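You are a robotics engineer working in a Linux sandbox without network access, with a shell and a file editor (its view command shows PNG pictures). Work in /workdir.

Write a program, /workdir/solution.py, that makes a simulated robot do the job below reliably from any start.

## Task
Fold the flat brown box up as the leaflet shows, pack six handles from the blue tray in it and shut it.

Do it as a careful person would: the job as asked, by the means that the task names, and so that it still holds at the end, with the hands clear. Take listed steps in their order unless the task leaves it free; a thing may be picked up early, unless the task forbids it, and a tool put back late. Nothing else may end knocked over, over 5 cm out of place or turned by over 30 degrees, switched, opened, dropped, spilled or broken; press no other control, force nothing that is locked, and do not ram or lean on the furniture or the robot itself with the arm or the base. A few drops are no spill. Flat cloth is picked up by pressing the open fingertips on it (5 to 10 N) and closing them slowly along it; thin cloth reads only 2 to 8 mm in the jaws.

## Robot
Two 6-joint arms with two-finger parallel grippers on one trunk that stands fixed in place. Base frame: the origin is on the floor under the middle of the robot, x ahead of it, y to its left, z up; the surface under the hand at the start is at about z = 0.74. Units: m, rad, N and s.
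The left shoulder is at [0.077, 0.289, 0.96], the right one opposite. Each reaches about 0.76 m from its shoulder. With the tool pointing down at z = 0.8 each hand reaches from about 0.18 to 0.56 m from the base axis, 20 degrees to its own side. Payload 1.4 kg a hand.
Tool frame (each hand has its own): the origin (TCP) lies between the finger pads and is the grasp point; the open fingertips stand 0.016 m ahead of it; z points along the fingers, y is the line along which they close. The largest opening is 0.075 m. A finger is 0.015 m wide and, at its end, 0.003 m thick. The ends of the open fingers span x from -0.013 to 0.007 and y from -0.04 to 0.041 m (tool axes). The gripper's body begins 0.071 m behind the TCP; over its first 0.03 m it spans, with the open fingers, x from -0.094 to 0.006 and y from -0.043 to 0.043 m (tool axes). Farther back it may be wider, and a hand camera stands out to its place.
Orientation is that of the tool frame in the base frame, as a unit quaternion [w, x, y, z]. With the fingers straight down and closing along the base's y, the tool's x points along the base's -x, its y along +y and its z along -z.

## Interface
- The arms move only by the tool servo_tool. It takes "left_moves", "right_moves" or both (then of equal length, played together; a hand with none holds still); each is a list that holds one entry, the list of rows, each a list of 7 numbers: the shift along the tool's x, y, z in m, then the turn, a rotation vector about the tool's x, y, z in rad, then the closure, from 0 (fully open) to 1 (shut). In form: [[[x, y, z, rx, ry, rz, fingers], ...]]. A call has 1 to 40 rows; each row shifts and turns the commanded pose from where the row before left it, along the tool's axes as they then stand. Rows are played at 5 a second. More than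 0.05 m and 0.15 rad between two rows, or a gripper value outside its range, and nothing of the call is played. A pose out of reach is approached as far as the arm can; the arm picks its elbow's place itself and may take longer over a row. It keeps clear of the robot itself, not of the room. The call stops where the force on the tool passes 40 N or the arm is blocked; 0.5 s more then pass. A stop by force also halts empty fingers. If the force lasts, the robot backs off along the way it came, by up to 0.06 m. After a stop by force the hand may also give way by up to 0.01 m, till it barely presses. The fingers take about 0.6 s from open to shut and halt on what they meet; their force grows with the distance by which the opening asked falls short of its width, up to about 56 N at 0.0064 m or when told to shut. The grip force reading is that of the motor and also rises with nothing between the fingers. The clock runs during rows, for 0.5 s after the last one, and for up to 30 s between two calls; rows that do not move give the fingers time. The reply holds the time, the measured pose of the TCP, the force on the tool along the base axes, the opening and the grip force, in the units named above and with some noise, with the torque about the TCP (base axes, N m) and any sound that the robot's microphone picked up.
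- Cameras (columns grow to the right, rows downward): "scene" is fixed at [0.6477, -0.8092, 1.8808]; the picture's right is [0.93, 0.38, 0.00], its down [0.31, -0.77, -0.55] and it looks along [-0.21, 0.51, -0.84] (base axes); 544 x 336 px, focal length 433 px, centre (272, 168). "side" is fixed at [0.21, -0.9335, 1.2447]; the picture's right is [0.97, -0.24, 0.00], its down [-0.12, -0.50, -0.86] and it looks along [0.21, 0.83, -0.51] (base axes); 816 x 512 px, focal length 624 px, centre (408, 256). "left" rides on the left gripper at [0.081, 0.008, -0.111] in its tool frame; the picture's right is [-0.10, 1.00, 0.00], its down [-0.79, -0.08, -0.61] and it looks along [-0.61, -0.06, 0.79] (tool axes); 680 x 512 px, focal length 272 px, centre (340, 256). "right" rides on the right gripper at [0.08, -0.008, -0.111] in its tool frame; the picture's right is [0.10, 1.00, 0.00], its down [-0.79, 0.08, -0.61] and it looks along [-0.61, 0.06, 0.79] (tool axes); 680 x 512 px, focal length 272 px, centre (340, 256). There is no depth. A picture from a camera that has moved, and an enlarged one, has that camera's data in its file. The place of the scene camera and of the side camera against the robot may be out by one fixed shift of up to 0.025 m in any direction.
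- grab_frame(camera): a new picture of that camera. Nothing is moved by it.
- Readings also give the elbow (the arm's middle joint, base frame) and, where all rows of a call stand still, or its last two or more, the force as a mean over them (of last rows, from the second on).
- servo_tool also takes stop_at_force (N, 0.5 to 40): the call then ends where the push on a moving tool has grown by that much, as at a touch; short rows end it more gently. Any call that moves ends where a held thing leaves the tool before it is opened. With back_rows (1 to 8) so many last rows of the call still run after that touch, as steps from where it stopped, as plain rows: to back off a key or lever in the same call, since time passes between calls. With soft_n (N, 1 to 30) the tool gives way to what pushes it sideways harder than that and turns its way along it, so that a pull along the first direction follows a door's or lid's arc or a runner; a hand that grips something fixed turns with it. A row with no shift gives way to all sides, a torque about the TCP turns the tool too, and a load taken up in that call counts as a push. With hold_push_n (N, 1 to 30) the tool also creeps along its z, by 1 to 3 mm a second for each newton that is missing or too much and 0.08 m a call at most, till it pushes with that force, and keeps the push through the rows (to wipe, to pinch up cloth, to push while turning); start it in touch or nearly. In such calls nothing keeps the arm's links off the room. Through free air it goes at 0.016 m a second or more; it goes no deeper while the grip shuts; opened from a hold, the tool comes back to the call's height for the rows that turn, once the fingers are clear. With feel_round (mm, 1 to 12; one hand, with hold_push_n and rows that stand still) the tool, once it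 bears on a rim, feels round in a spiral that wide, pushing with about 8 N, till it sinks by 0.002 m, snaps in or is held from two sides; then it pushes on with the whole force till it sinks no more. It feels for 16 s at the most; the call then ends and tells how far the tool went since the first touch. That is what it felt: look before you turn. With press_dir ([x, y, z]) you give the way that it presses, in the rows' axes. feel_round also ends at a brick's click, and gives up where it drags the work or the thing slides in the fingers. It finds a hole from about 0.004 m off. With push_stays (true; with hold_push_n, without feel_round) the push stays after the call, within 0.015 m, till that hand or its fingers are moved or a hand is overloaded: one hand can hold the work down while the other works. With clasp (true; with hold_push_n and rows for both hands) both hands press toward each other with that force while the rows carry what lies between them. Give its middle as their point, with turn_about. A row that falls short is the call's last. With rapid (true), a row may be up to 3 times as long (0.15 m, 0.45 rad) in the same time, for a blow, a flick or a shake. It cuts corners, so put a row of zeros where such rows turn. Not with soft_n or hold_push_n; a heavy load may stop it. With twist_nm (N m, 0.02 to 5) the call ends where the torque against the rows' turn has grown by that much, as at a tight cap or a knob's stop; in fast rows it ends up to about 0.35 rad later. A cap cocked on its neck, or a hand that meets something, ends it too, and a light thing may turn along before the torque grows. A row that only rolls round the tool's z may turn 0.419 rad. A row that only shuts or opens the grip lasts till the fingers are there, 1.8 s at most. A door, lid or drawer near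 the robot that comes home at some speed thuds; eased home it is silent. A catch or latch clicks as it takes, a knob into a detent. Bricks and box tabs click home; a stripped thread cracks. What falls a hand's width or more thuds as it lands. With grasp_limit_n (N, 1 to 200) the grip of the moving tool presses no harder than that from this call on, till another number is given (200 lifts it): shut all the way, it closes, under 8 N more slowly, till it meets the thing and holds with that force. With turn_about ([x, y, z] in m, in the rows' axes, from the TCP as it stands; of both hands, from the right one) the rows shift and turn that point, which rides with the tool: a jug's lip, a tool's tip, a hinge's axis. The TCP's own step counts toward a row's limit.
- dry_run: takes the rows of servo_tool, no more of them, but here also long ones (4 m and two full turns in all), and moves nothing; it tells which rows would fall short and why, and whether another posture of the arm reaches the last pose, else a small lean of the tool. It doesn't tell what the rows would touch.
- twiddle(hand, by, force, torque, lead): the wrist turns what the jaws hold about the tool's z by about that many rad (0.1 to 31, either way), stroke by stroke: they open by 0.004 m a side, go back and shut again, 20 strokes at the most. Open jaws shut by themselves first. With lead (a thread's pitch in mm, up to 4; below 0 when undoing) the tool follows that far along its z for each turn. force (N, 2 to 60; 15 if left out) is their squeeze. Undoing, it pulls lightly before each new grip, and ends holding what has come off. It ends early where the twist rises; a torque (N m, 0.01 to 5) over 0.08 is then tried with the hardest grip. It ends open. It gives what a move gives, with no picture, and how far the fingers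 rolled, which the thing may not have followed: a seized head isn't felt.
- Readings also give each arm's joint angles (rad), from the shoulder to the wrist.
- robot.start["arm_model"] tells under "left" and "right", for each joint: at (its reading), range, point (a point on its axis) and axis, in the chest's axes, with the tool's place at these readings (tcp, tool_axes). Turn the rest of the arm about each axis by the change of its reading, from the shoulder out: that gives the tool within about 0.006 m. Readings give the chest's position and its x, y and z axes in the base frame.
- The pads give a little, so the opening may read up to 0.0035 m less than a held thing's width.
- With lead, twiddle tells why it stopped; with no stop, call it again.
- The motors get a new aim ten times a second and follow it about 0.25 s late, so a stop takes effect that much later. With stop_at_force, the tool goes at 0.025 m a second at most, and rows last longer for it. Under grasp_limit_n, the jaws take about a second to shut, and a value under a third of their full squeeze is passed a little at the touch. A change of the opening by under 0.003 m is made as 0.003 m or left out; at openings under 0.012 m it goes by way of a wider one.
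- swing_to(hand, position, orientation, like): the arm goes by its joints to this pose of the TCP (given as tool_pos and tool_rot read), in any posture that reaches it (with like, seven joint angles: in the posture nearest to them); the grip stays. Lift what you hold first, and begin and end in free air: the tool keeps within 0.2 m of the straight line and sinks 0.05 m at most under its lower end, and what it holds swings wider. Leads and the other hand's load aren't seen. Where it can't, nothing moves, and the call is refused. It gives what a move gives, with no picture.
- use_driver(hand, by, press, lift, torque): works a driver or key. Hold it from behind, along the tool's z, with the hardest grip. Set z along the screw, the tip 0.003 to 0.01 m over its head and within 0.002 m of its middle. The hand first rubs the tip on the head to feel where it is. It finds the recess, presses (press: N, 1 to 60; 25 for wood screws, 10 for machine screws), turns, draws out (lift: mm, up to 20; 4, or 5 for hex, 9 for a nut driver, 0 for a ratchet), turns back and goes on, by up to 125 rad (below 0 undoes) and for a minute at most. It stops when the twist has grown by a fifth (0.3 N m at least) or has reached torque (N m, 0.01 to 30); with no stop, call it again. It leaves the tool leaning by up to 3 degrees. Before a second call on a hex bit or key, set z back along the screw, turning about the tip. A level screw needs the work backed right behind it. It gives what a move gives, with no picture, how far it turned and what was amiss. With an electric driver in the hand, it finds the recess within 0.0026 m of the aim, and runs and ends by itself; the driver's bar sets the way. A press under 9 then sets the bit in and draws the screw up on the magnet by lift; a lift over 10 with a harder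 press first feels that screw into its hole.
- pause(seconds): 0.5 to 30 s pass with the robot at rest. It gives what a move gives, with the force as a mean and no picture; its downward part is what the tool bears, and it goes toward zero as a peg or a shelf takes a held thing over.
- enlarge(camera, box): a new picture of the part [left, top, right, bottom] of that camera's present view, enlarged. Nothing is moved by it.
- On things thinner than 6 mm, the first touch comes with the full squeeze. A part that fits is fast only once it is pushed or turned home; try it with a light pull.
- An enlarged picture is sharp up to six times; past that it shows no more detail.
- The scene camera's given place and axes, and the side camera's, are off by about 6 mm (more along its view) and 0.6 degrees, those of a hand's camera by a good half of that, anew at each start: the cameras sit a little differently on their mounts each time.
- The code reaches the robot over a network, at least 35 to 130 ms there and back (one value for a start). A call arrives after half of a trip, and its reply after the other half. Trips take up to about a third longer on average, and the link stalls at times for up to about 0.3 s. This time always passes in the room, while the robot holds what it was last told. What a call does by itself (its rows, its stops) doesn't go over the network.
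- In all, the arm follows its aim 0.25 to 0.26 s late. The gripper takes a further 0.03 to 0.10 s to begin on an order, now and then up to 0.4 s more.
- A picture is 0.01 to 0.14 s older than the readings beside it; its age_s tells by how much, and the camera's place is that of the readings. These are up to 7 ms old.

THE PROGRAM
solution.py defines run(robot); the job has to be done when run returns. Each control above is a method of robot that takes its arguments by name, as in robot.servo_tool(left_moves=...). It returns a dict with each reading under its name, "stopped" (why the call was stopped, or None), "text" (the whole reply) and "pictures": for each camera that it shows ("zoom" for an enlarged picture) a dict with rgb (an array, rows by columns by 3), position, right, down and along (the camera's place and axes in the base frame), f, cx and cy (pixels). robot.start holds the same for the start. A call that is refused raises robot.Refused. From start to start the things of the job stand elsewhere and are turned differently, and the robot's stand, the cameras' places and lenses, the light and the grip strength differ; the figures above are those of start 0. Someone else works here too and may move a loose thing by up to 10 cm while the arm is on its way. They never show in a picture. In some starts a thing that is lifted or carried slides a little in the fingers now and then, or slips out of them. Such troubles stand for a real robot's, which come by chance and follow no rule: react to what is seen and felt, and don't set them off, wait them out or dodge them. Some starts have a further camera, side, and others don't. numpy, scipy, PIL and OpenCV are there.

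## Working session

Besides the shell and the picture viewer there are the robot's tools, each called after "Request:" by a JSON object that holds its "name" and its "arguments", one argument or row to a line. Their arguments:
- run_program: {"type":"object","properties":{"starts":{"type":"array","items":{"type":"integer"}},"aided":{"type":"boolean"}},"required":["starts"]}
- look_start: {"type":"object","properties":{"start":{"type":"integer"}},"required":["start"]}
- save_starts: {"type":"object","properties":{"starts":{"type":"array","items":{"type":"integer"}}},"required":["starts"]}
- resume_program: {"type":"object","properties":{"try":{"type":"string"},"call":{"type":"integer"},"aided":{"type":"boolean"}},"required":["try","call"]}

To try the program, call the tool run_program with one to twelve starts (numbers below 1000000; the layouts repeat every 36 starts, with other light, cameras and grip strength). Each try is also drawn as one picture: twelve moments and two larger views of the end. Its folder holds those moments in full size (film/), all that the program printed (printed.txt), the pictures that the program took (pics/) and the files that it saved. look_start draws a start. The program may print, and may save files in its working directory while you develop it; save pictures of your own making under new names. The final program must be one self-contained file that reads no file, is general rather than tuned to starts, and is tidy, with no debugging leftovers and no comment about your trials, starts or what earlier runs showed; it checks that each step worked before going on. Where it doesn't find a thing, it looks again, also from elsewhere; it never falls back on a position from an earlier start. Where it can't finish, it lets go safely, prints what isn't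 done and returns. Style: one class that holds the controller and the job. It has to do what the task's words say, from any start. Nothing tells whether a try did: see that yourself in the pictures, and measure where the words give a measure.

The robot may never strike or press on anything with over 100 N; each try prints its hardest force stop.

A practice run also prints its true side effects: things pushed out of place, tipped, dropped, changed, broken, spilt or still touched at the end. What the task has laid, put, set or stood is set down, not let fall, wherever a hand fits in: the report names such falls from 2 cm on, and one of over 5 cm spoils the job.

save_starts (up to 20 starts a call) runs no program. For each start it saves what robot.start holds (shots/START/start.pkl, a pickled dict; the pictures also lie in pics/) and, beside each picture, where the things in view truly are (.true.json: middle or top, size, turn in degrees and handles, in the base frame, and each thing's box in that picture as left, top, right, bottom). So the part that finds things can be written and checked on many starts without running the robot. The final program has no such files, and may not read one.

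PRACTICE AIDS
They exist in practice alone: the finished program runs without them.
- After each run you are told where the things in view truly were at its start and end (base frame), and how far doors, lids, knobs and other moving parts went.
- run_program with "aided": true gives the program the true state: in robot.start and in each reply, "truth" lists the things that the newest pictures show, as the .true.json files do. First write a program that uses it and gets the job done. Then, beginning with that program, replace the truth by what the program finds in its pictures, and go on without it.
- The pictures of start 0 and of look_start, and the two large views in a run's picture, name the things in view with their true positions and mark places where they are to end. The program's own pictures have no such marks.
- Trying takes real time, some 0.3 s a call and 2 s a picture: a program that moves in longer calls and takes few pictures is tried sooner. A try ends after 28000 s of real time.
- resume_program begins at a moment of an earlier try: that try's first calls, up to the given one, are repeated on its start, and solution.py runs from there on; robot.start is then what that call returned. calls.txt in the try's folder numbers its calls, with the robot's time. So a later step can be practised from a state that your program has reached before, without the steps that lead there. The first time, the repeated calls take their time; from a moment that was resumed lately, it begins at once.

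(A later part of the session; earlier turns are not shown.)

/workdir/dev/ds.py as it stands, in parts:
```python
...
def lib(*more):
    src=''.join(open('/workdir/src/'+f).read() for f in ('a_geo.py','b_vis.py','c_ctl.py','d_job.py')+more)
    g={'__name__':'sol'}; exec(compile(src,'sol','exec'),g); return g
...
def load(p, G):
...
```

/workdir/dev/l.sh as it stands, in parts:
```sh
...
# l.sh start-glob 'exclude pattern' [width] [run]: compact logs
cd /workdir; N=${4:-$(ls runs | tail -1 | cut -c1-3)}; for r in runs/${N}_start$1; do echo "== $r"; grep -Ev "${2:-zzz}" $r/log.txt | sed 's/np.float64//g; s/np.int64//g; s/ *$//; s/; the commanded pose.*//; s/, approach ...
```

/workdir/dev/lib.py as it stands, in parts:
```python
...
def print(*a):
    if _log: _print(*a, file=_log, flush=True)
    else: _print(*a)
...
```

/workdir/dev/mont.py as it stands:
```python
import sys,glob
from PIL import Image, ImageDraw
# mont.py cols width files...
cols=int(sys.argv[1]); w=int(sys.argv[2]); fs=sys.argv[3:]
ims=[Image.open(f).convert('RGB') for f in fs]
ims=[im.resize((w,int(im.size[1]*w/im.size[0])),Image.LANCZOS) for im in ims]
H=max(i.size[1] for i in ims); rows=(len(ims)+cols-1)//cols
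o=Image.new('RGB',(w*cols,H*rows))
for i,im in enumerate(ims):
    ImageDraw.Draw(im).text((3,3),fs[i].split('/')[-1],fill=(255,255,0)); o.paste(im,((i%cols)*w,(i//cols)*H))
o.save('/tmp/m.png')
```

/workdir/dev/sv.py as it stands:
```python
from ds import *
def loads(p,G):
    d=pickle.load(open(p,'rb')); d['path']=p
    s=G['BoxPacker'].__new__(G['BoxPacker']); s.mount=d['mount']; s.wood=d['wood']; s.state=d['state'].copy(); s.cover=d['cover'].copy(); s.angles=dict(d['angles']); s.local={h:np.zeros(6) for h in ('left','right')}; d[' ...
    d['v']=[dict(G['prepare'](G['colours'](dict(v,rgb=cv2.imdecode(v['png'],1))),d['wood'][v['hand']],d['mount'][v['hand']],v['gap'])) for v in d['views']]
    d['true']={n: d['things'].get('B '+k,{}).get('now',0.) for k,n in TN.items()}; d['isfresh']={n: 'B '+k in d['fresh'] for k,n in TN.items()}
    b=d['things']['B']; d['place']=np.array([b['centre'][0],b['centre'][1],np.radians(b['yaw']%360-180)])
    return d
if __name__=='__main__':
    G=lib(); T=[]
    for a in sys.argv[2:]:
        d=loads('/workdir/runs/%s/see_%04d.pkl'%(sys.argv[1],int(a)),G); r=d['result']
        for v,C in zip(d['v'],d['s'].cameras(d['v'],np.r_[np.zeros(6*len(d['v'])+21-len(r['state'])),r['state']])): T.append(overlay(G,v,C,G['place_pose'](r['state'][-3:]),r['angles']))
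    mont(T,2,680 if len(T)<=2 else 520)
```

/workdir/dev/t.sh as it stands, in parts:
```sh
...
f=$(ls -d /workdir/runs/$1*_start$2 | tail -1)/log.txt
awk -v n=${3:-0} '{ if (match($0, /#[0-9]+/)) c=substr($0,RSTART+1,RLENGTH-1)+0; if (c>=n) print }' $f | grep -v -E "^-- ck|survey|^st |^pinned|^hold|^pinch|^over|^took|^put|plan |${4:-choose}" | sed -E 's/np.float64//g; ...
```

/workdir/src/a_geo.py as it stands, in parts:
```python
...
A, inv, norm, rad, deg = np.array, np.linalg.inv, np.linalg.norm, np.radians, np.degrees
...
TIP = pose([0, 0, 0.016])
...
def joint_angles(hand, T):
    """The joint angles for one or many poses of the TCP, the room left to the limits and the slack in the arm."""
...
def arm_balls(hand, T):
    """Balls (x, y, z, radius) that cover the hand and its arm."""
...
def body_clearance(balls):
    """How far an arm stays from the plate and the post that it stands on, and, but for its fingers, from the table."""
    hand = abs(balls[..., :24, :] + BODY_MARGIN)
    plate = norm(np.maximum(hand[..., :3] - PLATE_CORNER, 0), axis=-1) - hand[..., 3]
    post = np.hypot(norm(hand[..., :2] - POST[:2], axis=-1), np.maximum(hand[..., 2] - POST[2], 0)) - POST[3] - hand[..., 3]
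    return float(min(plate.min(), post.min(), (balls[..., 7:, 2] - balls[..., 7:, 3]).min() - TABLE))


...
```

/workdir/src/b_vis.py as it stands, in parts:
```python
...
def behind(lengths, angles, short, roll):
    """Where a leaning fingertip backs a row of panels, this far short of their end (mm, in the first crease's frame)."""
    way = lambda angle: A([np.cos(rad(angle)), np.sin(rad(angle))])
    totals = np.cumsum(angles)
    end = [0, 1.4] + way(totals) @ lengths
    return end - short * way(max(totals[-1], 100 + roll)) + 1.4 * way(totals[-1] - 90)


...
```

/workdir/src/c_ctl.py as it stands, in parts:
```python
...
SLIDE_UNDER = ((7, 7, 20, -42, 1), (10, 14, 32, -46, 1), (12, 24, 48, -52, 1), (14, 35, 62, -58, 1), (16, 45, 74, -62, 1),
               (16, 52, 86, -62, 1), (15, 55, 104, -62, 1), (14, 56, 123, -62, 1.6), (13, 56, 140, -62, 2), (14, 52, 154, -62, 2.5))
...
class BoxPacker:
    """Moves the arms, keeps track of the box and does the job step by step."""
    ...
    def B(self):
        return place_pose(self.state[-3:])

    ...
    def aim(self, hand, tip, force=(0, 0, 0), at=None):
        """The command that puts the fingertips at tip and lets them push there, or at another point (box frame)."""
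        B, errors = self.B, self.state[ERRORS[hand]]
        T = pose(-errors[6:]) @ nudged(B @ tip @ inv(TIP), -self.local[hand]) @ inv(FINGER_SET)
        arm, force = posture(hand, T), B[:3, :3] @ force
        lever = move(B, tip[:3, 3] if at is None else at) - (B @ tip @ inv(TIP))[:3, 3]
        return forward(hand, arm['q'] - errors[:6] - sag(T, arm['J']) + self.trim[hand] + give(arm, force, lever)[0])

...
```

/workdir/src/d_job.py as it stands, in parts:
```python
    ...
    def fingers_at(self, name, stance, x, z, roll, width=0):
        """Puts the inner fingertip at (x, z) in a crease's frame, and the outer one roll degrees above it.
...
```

```bash
cd /workdir; grep -n -A32 "def lock_front" dev/src_083/d_job.py | cut -c1-170; for f in runs/07[0-9]*/log.txt runs/08[0-8]*/log.txt; do if grep -q click $f; then echo "== $f"; grep -B3 -A1 -m1 -E "click" $f | cut -c1-150 | grep -v choose; fi; done | tail -70
```

```text
354:    def lock_front(self, stance):
355-        """Squeezes the doubled front wall and eases off in turn, till its tabs click into their slots."""
356-        jaws = lambda x, z, roll, outer: self.fingers_at('front', stance, x, z, roll, (outer - x) / np.cos(rad(roll)))
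357-        for x, z, roll, outer, down in SQUEEZE:
358-            self.follow('left', *jaws(x, z, roll, outer), A([0, -1, -down]), 4, grasp_limit_n=50)
359-        self.note('st', 'left')
360-        upright = jaws(-3.4, 9, 0, -3.4)[0]
361-        for width in (20, 15, *[13] * 10):
362-            self.state[-3:-1] += self.B[:2, 1] * (self.tip('left')[1, 3] - upright[1, 3])
363-            self.go('left', self.aim('left', upright, [0, 0, -1]), width=width, rest=2)
364-            self.note('eased', 'left', width)
365-            self.grip('left', 0, rest=3, grasp_limit_n=200)
366-            self.note('st', 'left', self.clicks)
367-            if self.clicks:
368-                break
369-        self.let_go('left')
370-        self.doubt(4, 2)
371-        self.angles.update(front=90, rim=80, inner=100)
372-        self.look('left', ['front', 'rim', 'inner'])
373-        self.note('off', 'left')
374-
375-    # ------------------------------------------------------------ the lid
376-
377-    def push_lid(self, stance, length, back, lid, short, roll, force):
378-        """One step with the shut fingers behind the lid, short of a point that lies this far along it."""
379-        if np.isscalar(force):
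380-            force = force * A([0, np.sin(rad(back + lid)), np.cos(rad(back + lid))])
381-        self.follow('right', *self.fingers_at('back', stance, *behind((48.2, length), (back, lid), short, roll), roll), A(force))
382-
383-    def lid_reaches(self):
384-        return [self.reach('right', 'back', (0,), (0, -12, 12), ((258, 8, -42), (115, 130, -62), (55, 30, -62), (2, 42, -42)), checked=1, force=(0, 5, 0)),
385-                self.hold_reach('left', ('front',), (0,), (0, -12, 12, -24, 24), force=(0, -2, -18))]
386-
== runs/073_start11/log.txt
eased   l #307 13 [-12 67 2|-12 81 2] F -1 0 0 gap 13.3 g 0 
st      l #309 0 [-11 69 3|-11 78 3] F -2 1 0 gap 8.4 g 56 box 371 -115 -14 t0 rim=80 inner=101
eased   l #310 13 [-11 68 2|-11 81 2] F 0 0 0 gap 13.3 g 0 
   NOTE 311 heard: click, click
st      l #312 2 [-11 70 2|-11 78 2] F -0 0 -0 gap 8.4 g 56 box 371 -114 -14 t0 
== runs/083_start0/log.txt
-- ck 359 real 875
st      l #363 [-13 51 7|-13 77 6] F 2 -1 -0 gap 26.5 g 0 
st      l #365 0 [-12 70 5|-12 78 5] F -1 1 1 gap 8.4 g 56 
   NOTE 367 heard: click, click
st      l #367 2 [-12 69 5|-12 77 5] F 1 1 0 gap 8.4 g 56 
== runs/083_start19/log.txt
st      l #328 [-15 52 17|-15 77 17] F -3 2 3 gap 25.2 g 2 
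st      l #330 0 [-9 67 18|-9 75 18] F -1 1 3 gap 8.5 g 60 
st      l #332 0 [-12 69 10|-12 78 10] F -0 0 1 gap 8.5 g 61 
   NOTE 334 heard: click, click
st      l #334 2 [-13 70 8|-13 79 8] F -2 0 -0 gap 8.5 g 60 
== runs/083_start3/log.txt
st      l #305 0 [-13 67 14|-13 76 14] F 1 -1 3 gap 8.4 g 51 
st      l #307 0 [-16 72 7|-16 80 7] F -0 1 1 gap 8.4 g 51 
st      l #309 0 [-16 71 7|-16 79 7] F 0 0 1 gap 8.4 g 51 
   NOTE 311 heard: click, click
st      l #311 2 [-16 70 6|-16 78 6] F -1 0 0 gap 8.4 g 51 
== runs/083_start5/log.txt
st      l #292 0 [-13 69 6|-13 77 6] F 1 -0 2 gap 8.4 g 44 
st      l #294 0 [-13 69 5|-13 77 5] F -1 0 0 gap 8.4 g 56 
st      l #296 0 [-13 69 5|-13 77 5] F 2 -0 1 gap 8.4 g 56 
   NOTE 298 heard: click, click
st      l #298 2 [-12 69 5|-12 77 5] F 2 -1 1 gap 8.4 g 57 
== runs/084_start5/log.txt
st      l #319 [-11 50 16|-11 75 16] F 0 -0 6 gap 24.8 g 1 
st      l #321 0 [-7 67 17|-8 75 17] F 3 -1 3 gap 8.4 g 56 
st      l #323 0 [-9 70 11|-9 79 11] F 0 -0 2 gap 8.4 g 56 
   NOTE 325 heard: click, click
st      l #325 2 [-10 70 9|-10 78 9] F 1 0 1 gap 8.4 g 56 
== runs/084_start7/log.txt
st      l #427 [-22 50 18|-23 86 5] F -1 -0 -1 gap 38.8 g 0 
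-- ck 432 real 1316
st      l #436 [-13 51 10|-13 77 10] F -1 1 0 gap 25.8 g 0 
   NOTE 438 heard: click, click
st      l #438 2 [-13 70 8|-13 78 8] F -2 1 -0 gap 8.4 g 54 
```

```bash
cd /workdir; ls runs/089_start4/pics/*.png | awk -F/ '{print $NF}' | sed -n 28,40p | tr '\n' ' '; ls runs/089_start4/film | head -20 | tr '\n' ' '; ls runs/089_start6/pics/*.png | tail -8; cd dev; python3 sv.py 089_start4 311 377
```

```text
111_right.png 115_left.png 120_right.png 124_right.png 140_right.png 144_left.png 148_right.png 162_right.png 166_left.png 171_right.png 185_right.png 189_left.png 193_right.png 00_0s.png 01_48s.png 02_86s.png 03_114s.png 04_176s.png 05_254s.png 06_363s.png 07_517s.png 08_715s.png 09_884s.png 10_1033s.png 11_1180s.png runs/089_start6/pics/938_left.png
runs/089_start6/pics/941_right.png
runs/089_start6/pics/944_left.png
runs/089_start6/pics/946_left.png
runs/089_start6/pics/949_right.png
runs/089_start6/pics/952_left.png
runs/089_start6/pics/954_left.png
runs/089_start6/pics/959_zoom.png
```

```bash
cd /workdir; cp /tmp/m.png /tmp/a.png; python3 dev/mont.py 2 680 runs/089_start6/pics/944_left.png runs/089_start6/pics/946_left.png; python3 -c "
import cv2,numpy as np
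a=cv2.imread('/tmp/a.png');b=cv2.imread('/tmp/m.png');cv2.imwrite('/tmp/m.png',np.vstack([a,b[:,:a.shape[1]]]))"
```

```text
(no output)
```

View /tmp/m.png

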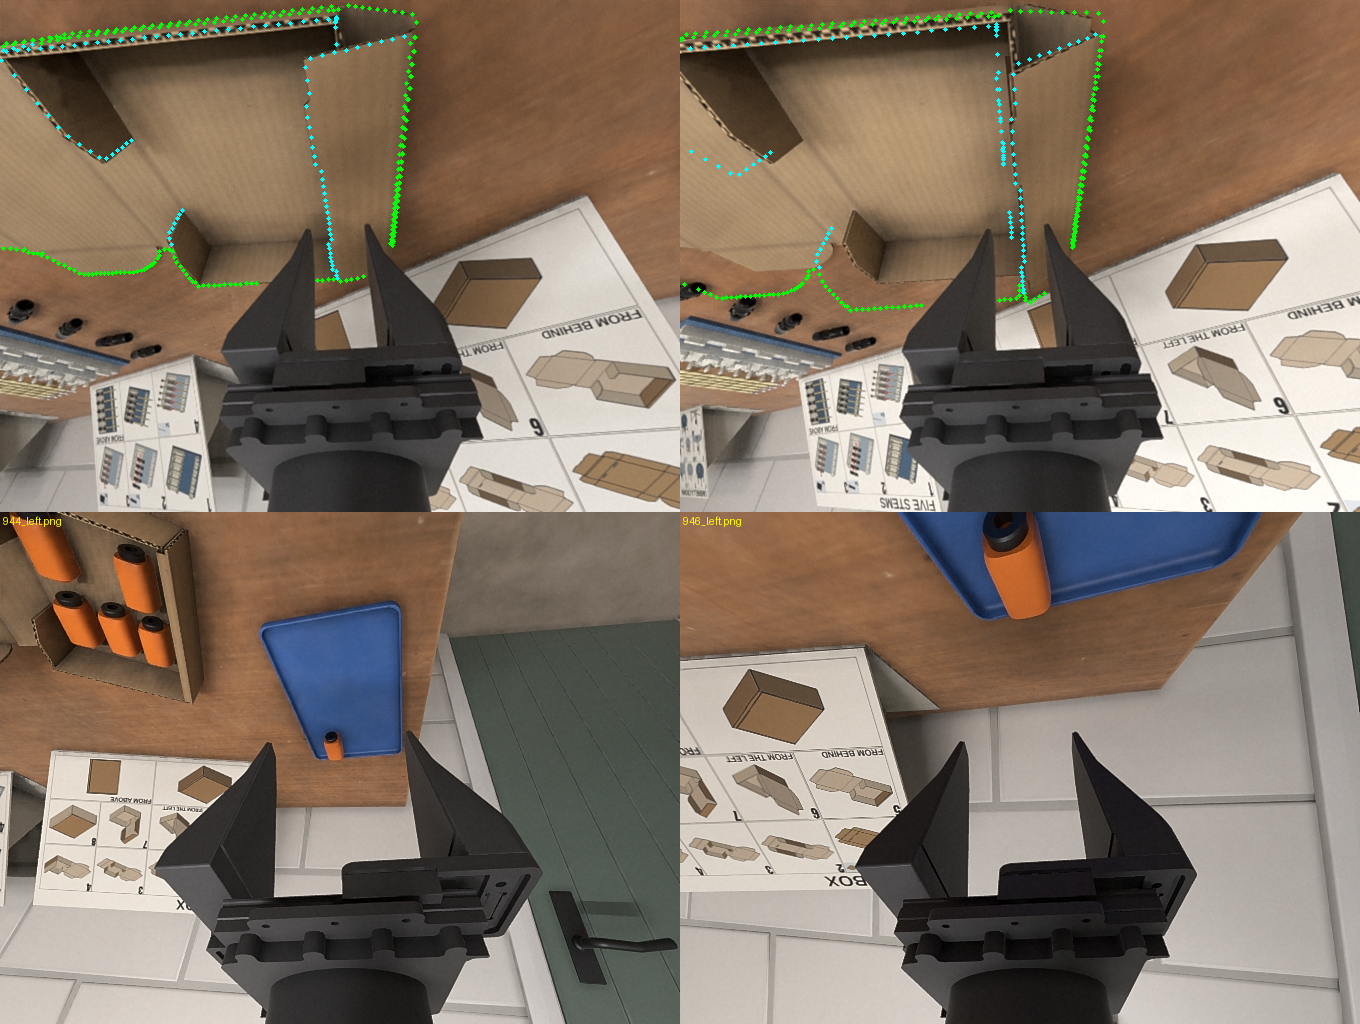

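```bash
cd /workdir; for s in 0 8 12; do echo "=== $s"; grep -E "^off|lost|NOTE|seen|tight|arrange|^rim|UNF|END" runs/089_start$s/log.txt | sed -E 's/np.float64//g; s/\[[-0-9 |]+\] F [-0-9]+ [-0-9]+ [-0-9]+ (gap [0-9.]+ g [0-9]+)? ?//; s/; the commanded pose.*//' | cut -c1-150; done
```

```text
=== 0
   seen #3 r sh 0.97 good 118 moved -43 -44 1 err 2 7 0.7 |
off     r #33 nipped box 385 -232 0 t0 ns=14
off     r #59 near side box 386 -232 1 t0 ns=82
   arrange  [ 382. -228.   -1.] [ 380. -210.    4.]
off     r #80 carried [ 377. -214.    4.] box 384 -215 6 t0 
off     r #88 nipped box 380 -216 6 t0 fs=10
off     r #97 nipped box 379 -216 6 t0 fs=15
off     r #126 far side box 378 -216 6 t0 fs=81
off     r #148 far front ear box 389 -219 11 t0 ffe=83
off     r #169 far front ear box 389 -219 11 t0 ffe=92
   arrange  [ 386. -215.   10.] [ 380. -210.    4.]
   seen #191 r sh 0.76 good 83 moved 5 -0 0 err 3 5 -1.8 |
off     r #191 carried [ 385. -210.    4.] box 382 -215 6 t0 
   seen #194 l sh 0.86 good 108 moved -6 -1 1 err -3 4 -1.1 |
off     r #211 far back ear box 382 -215 6 t0 fbe=92
off     r #231 near back ear box 382 -215 6 t0 nbe=92
off     r #253 near front ear box 381 -215 6 t0 nfe=92
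off     l #286 box 381 -218 6 t0 front=42
   arrange  [ 380. -211.    5.] [ 390. -130.  -26.]
   seen #310 r sh 0.73 good 108 moved -3 -1 1 err -1 6 -1.4 fs 90(82) |
off     r #310 carried [ 387. -131.  -25.] box 388 -137 -24 t0 
   NOTE 344 stopped in row 3 (left hand): the held thing left the tool
rim     l #358 0 
rim     l #365 0 
rim     l #372 0 
off     l #376 box 389 -153 -25 t0 front=90 rim=70 inner=107 fs=88 ns=88 ffe=90 nfe=90
   arrange  [ 390. -151.  -25.] [ 410. -120.  -26.]
off     r #399 carried [ 409. -118.  -26.] box 409 -122 -25 t0 fs=90
rim     l #439 0 
rim     l #446 0 
rim     l #452 0 
   seen #456 l sh 0.44 good 101 moved 0 3 -1 err -18 -36 -1.1 front 13(90) | front 13 rim 11 inner 100
   lost  the box is not seen as expected
   seen #464 l sh 0.82 good 236 moved 18 41 -0 err 0 2 -1.0 | front 90 rim 80 inner 100
   arrange  [422. -86. -26.] [ 410. -120.  -26.]
off     r #486 carried [ 409. -118.  -25.] box 411 -119 -24 t0 fs=88 fbe=90 nbe=90
   NOTE 524 heard: click, click
rim     l #525 2 
off     l #529 box 407 -123 -24 t0 rim=82 inner=98
   NOTE 551 right hand out of reach, approached as far as the arm can: row 3 (row 3: the arm would meet the robot's body; short by 0.003 m and 0.0 rad
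   NOTE 554 right hand out of reach, approached as far as the arm can: row 1 (row 1: the arm would meet the robot's body; short by 0.021 m and 0.017 r
   lost  out of reach
   seen #572 l sh 0.85 good 228 moved 4 3 0 err 1 3 -1.0 | back 0 lid -1 flap 0
   seen #624 l sh 0.87 good 228 moved 4 6 1 err 1 3 -0.7 | back 38 lid 25 flap 3
off     l #624 box 414 -115 -24 t0 back=38 lid=26
off     r #645 far wing box 414 -115 -24 t0 back=36 fw=68
off     r #664 far wing box 414 -116 -23 t0 back=38 lid=24 fw=88
off     r #683 near wing box 414 -116 -23 t0 back=34 lid=26 nw=88
off     r #703 flap box 414 -117 -23 t0 back=32 flap=55
   seen #895 l sh 0.84 good 127 moved 1 3 1 err -0 4 -1.0 | back 88 lid 90 flap 87
off     r #895 box 416 -115 -21 t0 rim=84 inner=95 back=87 lid=91 flap=89
END box 416 -115 -21 t0 
=== 8
   seen #3 r sh 0.97 good 148 moved 15 -25 -14 err 4 -2 -0.1 |
   seen #5 r sh 0.96 good 113 moved -3 5 2 err 1 2 1.8 |
off     r #33 nipped box 440 -203 -14 t0 ns=15
off     r #59 near side box 447 -202 -11 t0 ns=81
   arrange  [ 445. -200.  -11.] [ 390. -200.    4.]
off     r #81 carried [ 386. -201.    4.] box 391 -201 3 t0 
   seen #83 r sh 0.92 good 89 moved 4 4 -0 err -1 4 0.8 |
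off     r #91 nipped box 388 -202 4 t0 fs=10
off     r #117 far side box 387 -203 3 t0 fs=82
   seen #138 r sh 0.86 good 90 moved 2 -2 0 err -1 3 0.6 ffe 94(86) | ffe 94
off     r #138 far front ear box 390 -205 3 t0 ffe=86
off     r #161 far back ear box 390 -205 3 t0 fbe=91
off     r #182 near back ear box 390 -205 3 t0 nbe=92
off     r #201 near front ear box 389 -204 3 t0 nfe=92
   arrange  [ 390. -202.    4.] [ 390. -220.    4.]
off     r #225 carried [ 393. -220.    4.] box 391 -222 3 t0 
off     l #249 box 394 -224 3 t0 front=42
   arrange  [ 394. -219.    4.] [ 410. -150.  -26.]
off     r #270 carried [ 411. -154.  -26.] box 411 -157 -26 t0 
rim     l #317 0 
rim     l #324 0 
rim     l #331 0 
   seen #335 l sh 0.41 good 101 moved -1 7 -1 err -17 -35 0.9 front 22(90) | front 22 rim 14 inner 81
   lost  the box is not seen as expected
   seen #344 l sh 0.85 good 250 moved 17 43 -1 err 0 1 0.6 | front 90 rim 79 inner 100
rim     l #394 0 
rim     l #400 0 
rim     l #406 0 
   seen #410 l sh 0.46 good 109 moved 27 3 13 err -9 -38 0.4 front 2(90) | front 2 rim 82 inner 32
   lost  the box is not seen as expected
   seen #419 l sh 0.87 good 230 moved 37 42 13 err 1 2 0.4 | front 90 rim 79 inner 100
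   arrange  [457. -81. -15.] [ 410. -120.  -26.]
off     r #442 carried [ 410. -120.  -25.] box 411 -122 -26 t0 front=90 rim=70 inner=107 fs=88 ns=90 ffe=90 nfe=90
   NOTE 482 heard: click, click
rim     l #483 2 
off     l #487 box 414 -131 -26 t0 rim=83 inner=96 nbe=90
   NOTE 511 right hand out of reach, approached as far as the arm can: row 3 (row 3: the arm would meet the robot's body; short by 0.004 m and 0.0 rad
   NOTE 514 right hand out of reach, approached as far as the arm can: row 1 (row 1: the arm would meet the robot's body; short by 0.028 m and 0.017 r
   lost  out of reach
   seen #532 l sh 0.84 good 230 moved 2 2 1 err 1 2 -0.2 | back 0 lid -1 flap -0
   seen #585 l sh 0.84 good 226 moved 6 5 1 err 0 2 0.3 | back 39 lid 21 flap 3
off     l #585 box 421 -123 -25 t0 back=39 lid=22 fbe=90
off     r #607 far wing box 421 -123 -25 t0 back=36 fw=68
off     r #627 far wing box 421 -123 -25 t0 fw=88
off     r #648 near wing box 420 -124 -25 t0 back=34 nw=87
off     r #669 flap box 420 -123 -25 t0 flap=56
   seen #870 l sh 0.89 good 133 moved 1 1 1 err 0 1 0.2 | back 87 lid 91 flap 87
off     r #870 box 420 -122 -24 t0 rim=84 inner=95 back=87 lid=91 flap=88
END box 420 -122 -24 t0 
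=== 12
   seen #3 r sh 0.97 good 130 moved -29 76 2 err 6 -8 -2.2 |
   seen #5 r sh 0.95 good 114 moved -6 7 3 err -0 -1 0.9 |
off     r #33 nipped box 393 -96 4 t0 ns=13
off     r #61 near side box 393 -96 4 t0 ns=82
   arrange  [391. -96.   4.] [ 390. -190.    4.]
off     r #83 carried [ 387. -194.    4.] box 391 -190 4 t0 
   seen #85 r sh 0.85 good 86 moved 3 6 0 err -1 2 0.3 |
off     r #92 nipped box 388 -191 5 t0 fs=7
off     r #101 nipped box 387 -191 5 t0 fs=17
off     r #128 far side box 386 -192 4 t0 fs=81
off     r #148 far front ear box 386 -193 4 t0 ffe=88
off     r #167 far back ear box 386 -193 4 t0 fbe=92
off     r #188 near back ear box 386 -193 4 t0 nbe=92
off     r #208 near front ear box 386 -193 4 t0 nfe=92
off     l #240 box 385 -195 3 t0 front=42
   arrange  [ 385. -194.    4.] [ 410. -110.  -26.]
off     r #262 carried [ 409. -110.  -27.] box 411 -112 -26 t0 
rim     l #310 0 
rim     l #317 0 
rim     l #325 0 
off     l #329 box 411 -117 -26 t0 front=53 rim=53 inner=62 lid=-2 fs=85 ns=85 ffe=86 nfe=87
   NOTE 356 stopped in row 2 (left hand): the held thing left the tool
rim     l #380 0 
rim     l #388 0 
rim     l #395 0 
off     l #399 box 411 -124 -26 t0 front=90 rim=70 inner=108 lid=-0 fs=88 ns=88 ffe=90 nfe=90
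   NOTE 447 heard: click, click
rim     l #448 2 
off     l #452 box 409 -130 -27 t0 rim=81 inner=98 nbe=90
   NOTE 474 right hand out of reach, approached as far as the arm can: row 3 (row 3: the arm would meet the robot's body; short by 0.015 m and 0.0 rad
   lost  out of reach
   seen #492 l sh 0.87 good 231 moved 1 0 -0 err 1 -1 0.1 | back 0 lid -0 flap -0
   seen #543 l sh 0.86 good 226 moved 4 1 0 err 1 -0 0.3 | back 41 lid 15 flap 1
off     l #543 box 413 -126 -27 t0 back=43 lid=15 fbe=90
off     r #564 far wing box 413 -126 -26 t0 fw=69
off     r #583 far wing box 414 -126 -26 t0 lid=13 fw=88
   tight  right 3
off     r #602 near wing box 414 -127 -26 t0 back=38 nw=88
off     r #623 flap box 413 -127 -26 t0 back=36 flap=56
   seen #817 l sh 0.89 good 132 moved -0 3 1 err 1 -1 0.1 | back 88 lid 91 flap 87
off     r #817 box 416 -125 -24 t0 rim=83 inner=96 back=88 lid=90 flap=89
END box 416 -125 -24 t0 
```

```bash
cd /workdir; sed -n 60,213p src/a_geo.py; for s in 0 8 12; do grep -B5 -A1 -m1 "robot's body" runs/089_start$s/log.txt | sed 's/np.float64//g' | cut -c1-130; done; grep -E "^ *(549|550|551|552|553|554) " runs/089_start0/calls.txt | cut -c1-250
```

```text
def axes(z, x):
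    z = unit(z)
    x = unit(A(x, float) - np.dot(x, z) * z)
    return np.c_[x, cross(z, x), z]


def raised(T, millimetres):
    return pose(UP * millimetres / 1000) @ T


def difference(T, T0):
    """The shift and the turn that lead from T0 to T, in the axes that both are given in."""
    return np.r_[T[:3, 3] - T0[:3, 3], rotvec(T[:3, :3] @ T0[:3, :3].T)]


def nudged(T, change):
    return pose(T[:3, 3] + change[:3], rot(change[3:]) @ T[:3, :3])


def place_pose(place):
    return pose([place[0], place[1], TABLE], rot(UP * place[2]))


# ---------------------------------------------------------------- the arms

HANDS = ('left', 'right')
SHOULDER = {'left': A([0.06, 0.3, 0.96]), 'right': A([0.06, -0.3, 0.96])}
UPPER_ARM, FOREARM, FOREARM_BEND = 0.264, 0.2523, 0.2405
WRIST_RANGE = A([1.536, 1.536, 2.059])
STIFFNESS = A([80, 80, 80, 10, 10, 10.0])
MOST_GIVE = (0.1, 0.26)  # a command that lies much farther from the tool (m, rad) counts as a blocked arm
TIP = pose([0, 0, 0.016])
PLATE_CORNER, POST = A([0.178, 0.46, 0.873]), A([0.057, 0.3, 0.972, 0.084])


def forward(hand, q):
    """The TCP's pose for the six joint angles."""
    out, across = A([np.cos(q[0]), np.sin(q[0]), 0]), A([-np.sin(q[0]), np.cos(q[0]), 0])
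    way = lambda pitch: np.sin(pitch) * out + np.cos(pitch) * UP
    link = way(q[1] + q[2] + q[3])
    wrist = SHOULDER[hand] + 0.02 * out + UPPER_ARM * way(q[1]) + FOREARM * way(q[1] + q[2] - FOREARM_BEND) + 0.074 * link
    z = np.cos(q[4]) * link + np.sin(q[4]) * across
    x = rot(z * q[5]) @ cross(across, link)
    return pose(wrist + 0.1665 * z + 0.044 * x, np.c_[x, cross(z, x), z])


def joint_angles(hand, T):
    """The joint angles for one or many poses of the TCP, the room left to the limits and the slack in the arm."""
    x, z = T[..., :3, 0], T[..., :3, 2]
    wrist = T[..., :3, 3] - 0.1665 * z - 0.044 * x - SHOULDER[hand]
    heading = np.arctan2(wrist[..., 1], wrist[..., 0])
    out = np.stack([np.cos(heading), np.sin(heading), 0 * heading], -1)
    dot = lambda a, b: np.sum(a * b, -1)
    pitch = np.arctan2(dot(z, out), z[..., 2]) % (2 * np.pi)
    ahead, above = dot(wrist, out) - 0.02 - 0.074 * np.sin(pitch), wrist[..., 2] - 0.074 * np.cos(pitch)
    span = np.hypot(ahead, above)
    bend = np.arccos(np.clip((span ** 2 - UPPER_ARM ** 2 - FOREARM ** 2) / (2 * UPPER_ARM * FOREARM), -1, 1))
    lift = np.arctan2(ahead, above) - np.arctan2(FOREARM * np.sin(bend), UPPER_ARM + FOREARM * np.cos(bend))
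    level = np.cos(pitch)[..., None] * out - np.sin(pitch)[..., None] * UP
    q = np.stack([heading, lift, bend + FOREARM_BEND, pitch - lift - bend - FOREARM_BEND,
                  np.arcsin(np.clip(dot(z, cross(UP, out)), -1, 1)), np.arctan2(dot(cross(level, x), z), dot(level, x))], -1)
    slack = UPPER_ARM + FOREARM - span
    return q, np.minimum.reduce([(WRIST_RANGE - abs(q[..., 3:])).min(-1), 3.05 - q[..., 2], 8 * slack]), slack


def posture(hand, T):
    """The joint angles for a pose of the TCP, with the joints' places and the Jacobian there."""
    q, room, slack = joint_angles(hand, T)
    out, across = A([np.cos(q[0]), np.sin(q[0]), 0]), A([-np.sin(q[0]), np.cos(q[0]), 0])
    way = lambda pitch: np.sin(pitch) * out + np.cos(pitch) * UP
    shoulder, link = SHOULDER[hand] + 0.02 * out, way(q[1:4].sum())
    wrist = move(T, [-0.044, 0, -0.1665])
    joints = A([SHOULDER[hand], shoulder, shoulder + UPPER_ARM * way(q[1]), wrist - 0.074 * link, wrist, wrist])
    shafts = A([UP, across, across, across, cross(link, across), T[:3, 2]])
    return dict(q=q, J=np.c_[cross(shafts, T[:3, 3] - joints), shafts].T, joints=joints, room=float(room), slack=slack)


def eased(hand, T):
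    """The pose, leant about the TCP as far as the arm needs to reach it."""
    for _ in range(40):
        arm = posture(hand, T)
        beyond = arm['q'][3:] - np.clip(arm['q'][3:], 0.07 - WRIST_RANGE, WRIST_RANGE - 0.07)
        if arm['slack'] > 0.012 and not beyond.any():
            break
        T = turn_about(T[:3, 3], -rad(1.5) * arm['J'][3:] @ np.r_[0, arm['slack'] <= 0.012, 0, np.sign(beyond)]) @ T
    return T


# An arm's errors: the offsets of its six joint readings, and a shift of the whole arm.
JOINT_OFFSET = rad([0, -1.7, 2.3, 0, 0, 0])
JOINT_SPREAD = rad([0.5, 0.5, 0.5, 2.5, 2.5, 2.5])
SAG, SAG_LEVER = A([0, 0.09, -0.03, 0.09, 0.09, 0]), A([0, 0.33, 0.2, 0.03, 0, 0])
FINGER_SET = pose(mm(-1.1, -0.3, 0.7))


def sag(T, J):
    """How far each joint bends under the hand's weight, beyond what is usual."""
    weight = np.r_[-UP, cross(UP, T[:3, :3] @ [-0.04, 0, -0.1])]
    return SAG * (J.T @ weight - SAG_LEVER)


def true_tool(hand, reading, errors):
    """Where the TCP is when it is read at this pose."""
    arm = posture(hand, reading)
    return pose(errors[6:]) @ forward(hand, arm['q'] + errors[:6] + sag(reading, arm['J'])) @ FINGER_SET


HAND_BALLS = A([
    (0, 0, 8, 7), (-4, 0, -8, 11), (-14, 0, -2, 6), (-22, 0, -14, 8), (-8, 0, -28, 17), (-32, 0, -32, 11),
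    (-12, 0, -50, 25), (-45, 0, -50, 22),
    (-78, 0, -52, 17), (-12, 25, -75, 20), (-12, -25, -75, 20), (-45, 25, -75, 20), (-45, -25, -75, 20),
    (-78, 25, -78, 20), (-78, -25, -78, 20), (-44, 0, -110, 34), (-44, 0, -145, 34), (-44, 0, -178, 34),
    (20, 0, -118, 10), (50, 0, -115, 10), (80, 0, -111, 20)]) / 1000
ARM_MARGIN = np.repeat(mm(-3, 4, -5, 12), (15, 3, 3, 13))[:, None] * [0, 0, 0, 1]
BODY_MARGIN = np.repeat(mm(-5, 2, -15, -9, -18, -5), (7, 8, 3, 2, 1, 3))[:, None] * [0, 0, 0, 1]


def arm_balls(hand, T):
    """Balls (x, y, z, radius) that cover the hand and its arm."""
    arm = posture(hand, T)
    _, shoulder, elbow, knuckle, wrist, _ = arm['joints']
    shaft, back = arm['J'][3:, 4], cross(unit(knuckle - elbow), arm['J'][3:, 3])
    balls = [[*(wrist + 0.05 * shaft), 0.035], [*(knuckle + 0.045 * shaft + 0.02 * unit(wrist - knuckle)), 0.03],
             [*knuckle, 0.04]]
    balls += [[*(elbow + (knuckle - elbow) * t + back * 0.058 * (1 - t)), 0.035] for t in np.linspace(0, 0.85, 6)]
    balls += [[*(shoulder + (elbow - shoulder) * t), 0.042] for t in np.linspace(0.4, 1, 4)]
    return np.vstack([np.c_[move(T, HAND_BALLS[:, :3]), HAND_BALLS[:, 3]], balls])


def clearance(balls, others):
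    balls, others = balls.reshape(-1, 4), others.reshape(-1, 4)
    return float(((cdist(balls[:, :3], others[:, :3]) - others[:, 3]).min(1, initial=1) - balls[:, 3]).min())


def arm_clearance(balls, others):
    """How far two arms stay from where the robot would stop them."""
    return clearance(balls + ARM_MARGIN, others + ARM_MARGIN)


def body_clearance(balls):
    """How far an arm stays from the plate and the post that it stands on, and, but for its fingers, from the table."""
    hand = abs(balls[..., :24, :] + BODY_MARGIN)
    plate = norm(np.maximum(hand[..., :3] - PLATE_CORNER, 0), axis=-1) - hand[..., 3]
    post = np.hypot(norm(hand[..., :2] - POST[:2], axis=-1), np.maximum(hand[..., 2] - POST[2], 0)) - POST[3] - hand[..., 3]
    return float(min(plate.min(), post.min(), (balls[..., 7:, 2] - balls[..., 7:, 3]).min() - TABLE))


def give(arm, force, lever):
    """How far the joints' commands lead while the hand pushes at a lever from the TCP, and the share that is allowed."""
    lead = arm['J'].T @ np.r_[force, cross(lever, force)] / STIFFNESS
    way = arm['J'] @ lead
    share = 1 / max(1, norm(way[:3]) / MOST_GIVE[0], norm(way[3:]) / MOST_GIVE[1])
    return lead * share, share
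-- ck 529 real 1587
   survey  0.23
   choose right (0, -1, 0) room 0.45 free -2 apart 40 share 1.00
   choose left ('front', 0, 1, -24) room 0.57 free 40 apart 40 share 0.98
hold    l #546 [-1 70 19|-1 78 19] F -5 2 1 gap 8.6 g 50 
   NOTE 551 right hand out of reach, approached as far as the arm can: row 3 (row 3: the arm would meet the robot's body; short by
st      r #553 [-1 -291 4] F 1 -2 -2  
-- ck 487 real 1402
   survey  0.28
   choose right (0, -1, 0) room 0.45 free 3 apart 37 share 1.00
   choose left ('front', 0, 1, -24) room 0.48 free 40 apart 37 share 0.98
hold    l #505 [-2 70 19|-2 79 19] F 5 -1 -1 gap 8.8 g 44 
   NOTE 511 right hand out of reach, approached as far as the arm can: row 3 (row 3: the arm would meet the robot's body; short by
st      r #513 [1 -295 3] F 0 -1 0  
-- ck 452 real 1272
   survey  0.23
   choose right (0, -1, 0) room 0.45 free -1 apart 39 share 1.00
   choose left ('front', 0, 1, -24) room 0.49 free 40 apart 39 share 0.97
hold    l #468 [0 70 23|0 78 22] F -0 1 0 gap 8.8 g 50 
   NOTE 474 right hand out of reach, approached as far as the arm can: row 3 (row 3: the arm would meet the robot's body; short by
   lost  out of reach
549 1046.8 s servo_tool
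550 1047.8 s servo_tool
551 1049.0 s servo_tool
552 1050.4 s servo_tool
553 1051.6 s servo_tool
554 1052.4 s servo_tool
```

```bash
cd /workdir; cat > dev/t_body.py <<'E'
from ds import *
G=lib(); globals().update(G)
for run,ck in (('089_start0',529),('089_start8',487),('089_start12',452)):
    d=pickle.load(open('/workdir/runs/%s/ck_%d.pkl'%(run,ck),'rb')); s=BoxPacker.__new__(BoxPacker); s.__dict__.update(d); s.shunned=collections.Counter()
    print(run, np.round(s.state[-3:]*[1000,1000,57.3]))
    for st in ((0,-1,0),(0,-1,12),(0,-1,-12),(0,1,0),(0,1,12),(0,1,-12)):
        keys=[(258,8,-42),(228,7,-42),(212,7,-42)]+[(*behind((48.2,181.7),(b,l),sh,r),r) for b,l,sh,r,f in SLIDE_UNDER]
        T=[s.B@s.fingers_at('back',st,*k)[0]@inv(TIP) for k in keys]
        Tc=[s.aim('right',s.fingers_at('back',st,*k)[0]) for k in keys]
        print(st,[round(body_clearance(arm_balls('right',t))*1000) for t in T][:7],[round(body_clearance(arm_balls('right',t))*1000) for t in Tc][:7],'room %.2f'%joint_angles('right',A(T))[1].min())
E
cd dev; python3 t_body.py; grep -h -o "[a-z]* hand out of reach.*" ../runs/089*/log.txt | cut -c1-150
```

```text
089_start0 [ 407. -122.  -25.]
(0, -1, 0) [6, -2, -2, -2, 10, 27, 42] [22, -2, -2, -2, 3, 19, 35] room 0.45
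(0, -1, 12) [-2, -2, -2, -2, -2, 14, 27] [2, -2, -2, -2, -2, 11, 25] room 0.43
(0, -1, -12) [26, 11, 17, 18, 31, 47, 62] [27, 14, 9, 9, 19, 36, 52] room 0.44
(0, 1, 0) [-22, -22, -21, -22, -15, -3, 11] [-22, -22, -22, -22, -19, -6, 9] room -1.05
(0, 1, 12) [-22, -22, -22, -22, -22, -13, 1] [-22, -22, -22, -22, -22, -17, -2] room -0.97
(0, 1, -12) [-12, -12, -6, -6, 0, 11, 25] [-10, -6, -10, -10, -4, 8, 23] room -0.76
089_start8 [ 415. -130.  -25.]
(0, -1, 0) [12, -2, 2, 2, 13, 31, 46] [20, -2, -2, -2, 6, 23, 39] room 0.45
(0, -1, 12) [-2, -2, -2, -2, -2, 14, 30] [-2, -2, -2, -2, -2, 11, 25] room 0.45
(0, -1, -12) [28, 19, 24, 24, 36, 52, 67] [21, 15, 15, 14, 26, 43, 58] room 0.41
(0, 1, 0) [-18, -21, -14, -15, -9, 3, 18] [-22, -22, -22, -22, -17, -4, 11] room -1.08
(0, 1, 12) [-22, -22, -22, -22, -19, -7, 8] [-22, -22, -22, -22, -22, -14, 2] room -0.97
(0, 1, -12) [-5, -6, 1, 0, 6, 18, 32] [-13, -8, -8, -8, -2, 10, 24] room -0.74
089_start12 [ 409. -132.  -27.]
(0, -1, 0) [8, -2, -2, -2, 10, 25, 39] [12, -2, -2, -2, 12, 28, 42] room 0.45
(0, -1, 12) [-2, -2, -2, -2, -2, 14, 26] [-2, -2, -2, -2, 0, 17, 30] room 0.42
(0, -1, -12) [28, 4, 9, 10, 26, 43, 58] [23, 6, 10, 11, 27, 45, 60] room 0.44
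(0, 1, 0) [-22, -22, -22, -22, -22, -10, 5] [-22, -22, -22, -22, -22, -10, 6] room -1.06
(0, 1, 12) [-22, -22, -22, -22, -22, -19, -4] [-22, -22, -22, -22, -22, -20, -3] room -0.95
(0, 1, -12) [-19, -21, -13, -14, -8, 4, 19] [-19, -17, -14, -15, -8, 4, 20] room -0.76
right hand out of reach, approached as far as the arm can: row 3 (row 3: the arm would meet the robot's body; short by 0.003 m and 0.0 rad)
right hand out of reach, approached as far as the arm can: row 1 (row 1: the arm would meet the robot's body; short by 0.021 m and 0.017 rad)
right hand out of reach, approached as far as the arm can: row 3 (row 3: the arm would meet the robot's body; short by 0.015 m and 0.0 rad)
right hand out of reach, approached as far as the arm can: row 2 (row 2: the arm would meet the other arm; short by 0.01 m and 0.035 rad)
left hand out of reach, approached as far as the arm can: row 3 (row 3: the arm would meet the other arm; short by 0.012 m and 0.035 rad)
left hand out of reach, approached as far as the arm can: row 3 (row 3: the arm would meet the other arm; short by 0.025 m and 0.0 rad)
left hand out of reach, approached as far as the arm can: row 2 (row 2: the arm would meet the other arm; short by 0.036 m and 0.0 rad)
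left hand out of reach, approached as far as the arm can: row 15 (row 15: the arm would meet the other arm; short by 0.014 m and 0.0 rad)
right hand out of reach, approached as far as the arm can: row 1 (row 1: the arm would meet the other arm; short by 0.006 m and 0.0 rad)
right hand out of reach, approached as far as the arm can: row 1 (row 1: the arm would meet the other arm; short by 0.022 m and 0.0 rad)
right hand out of reach, approached as far as the arm can: row 3 (row 3: the arm would meet the robot's body; short by 0.005 m and 0.0 rad)
right hand out of reach, approached as far as the arm can: row 1 (row 1: the arm would meet the robot's body; short by 0.026 m and 0.017 rad)
right hand out of reach, approached as far as the arm can: row 3 (row 3: the arm would meet the robot's body; short by 0.004 m and 0.0 rad)
right hand out of reach, approached as far as the arm can: row 1 (row 1: the arm would meet the robot's body; short by 0.028 m and 0.017 rad)
```

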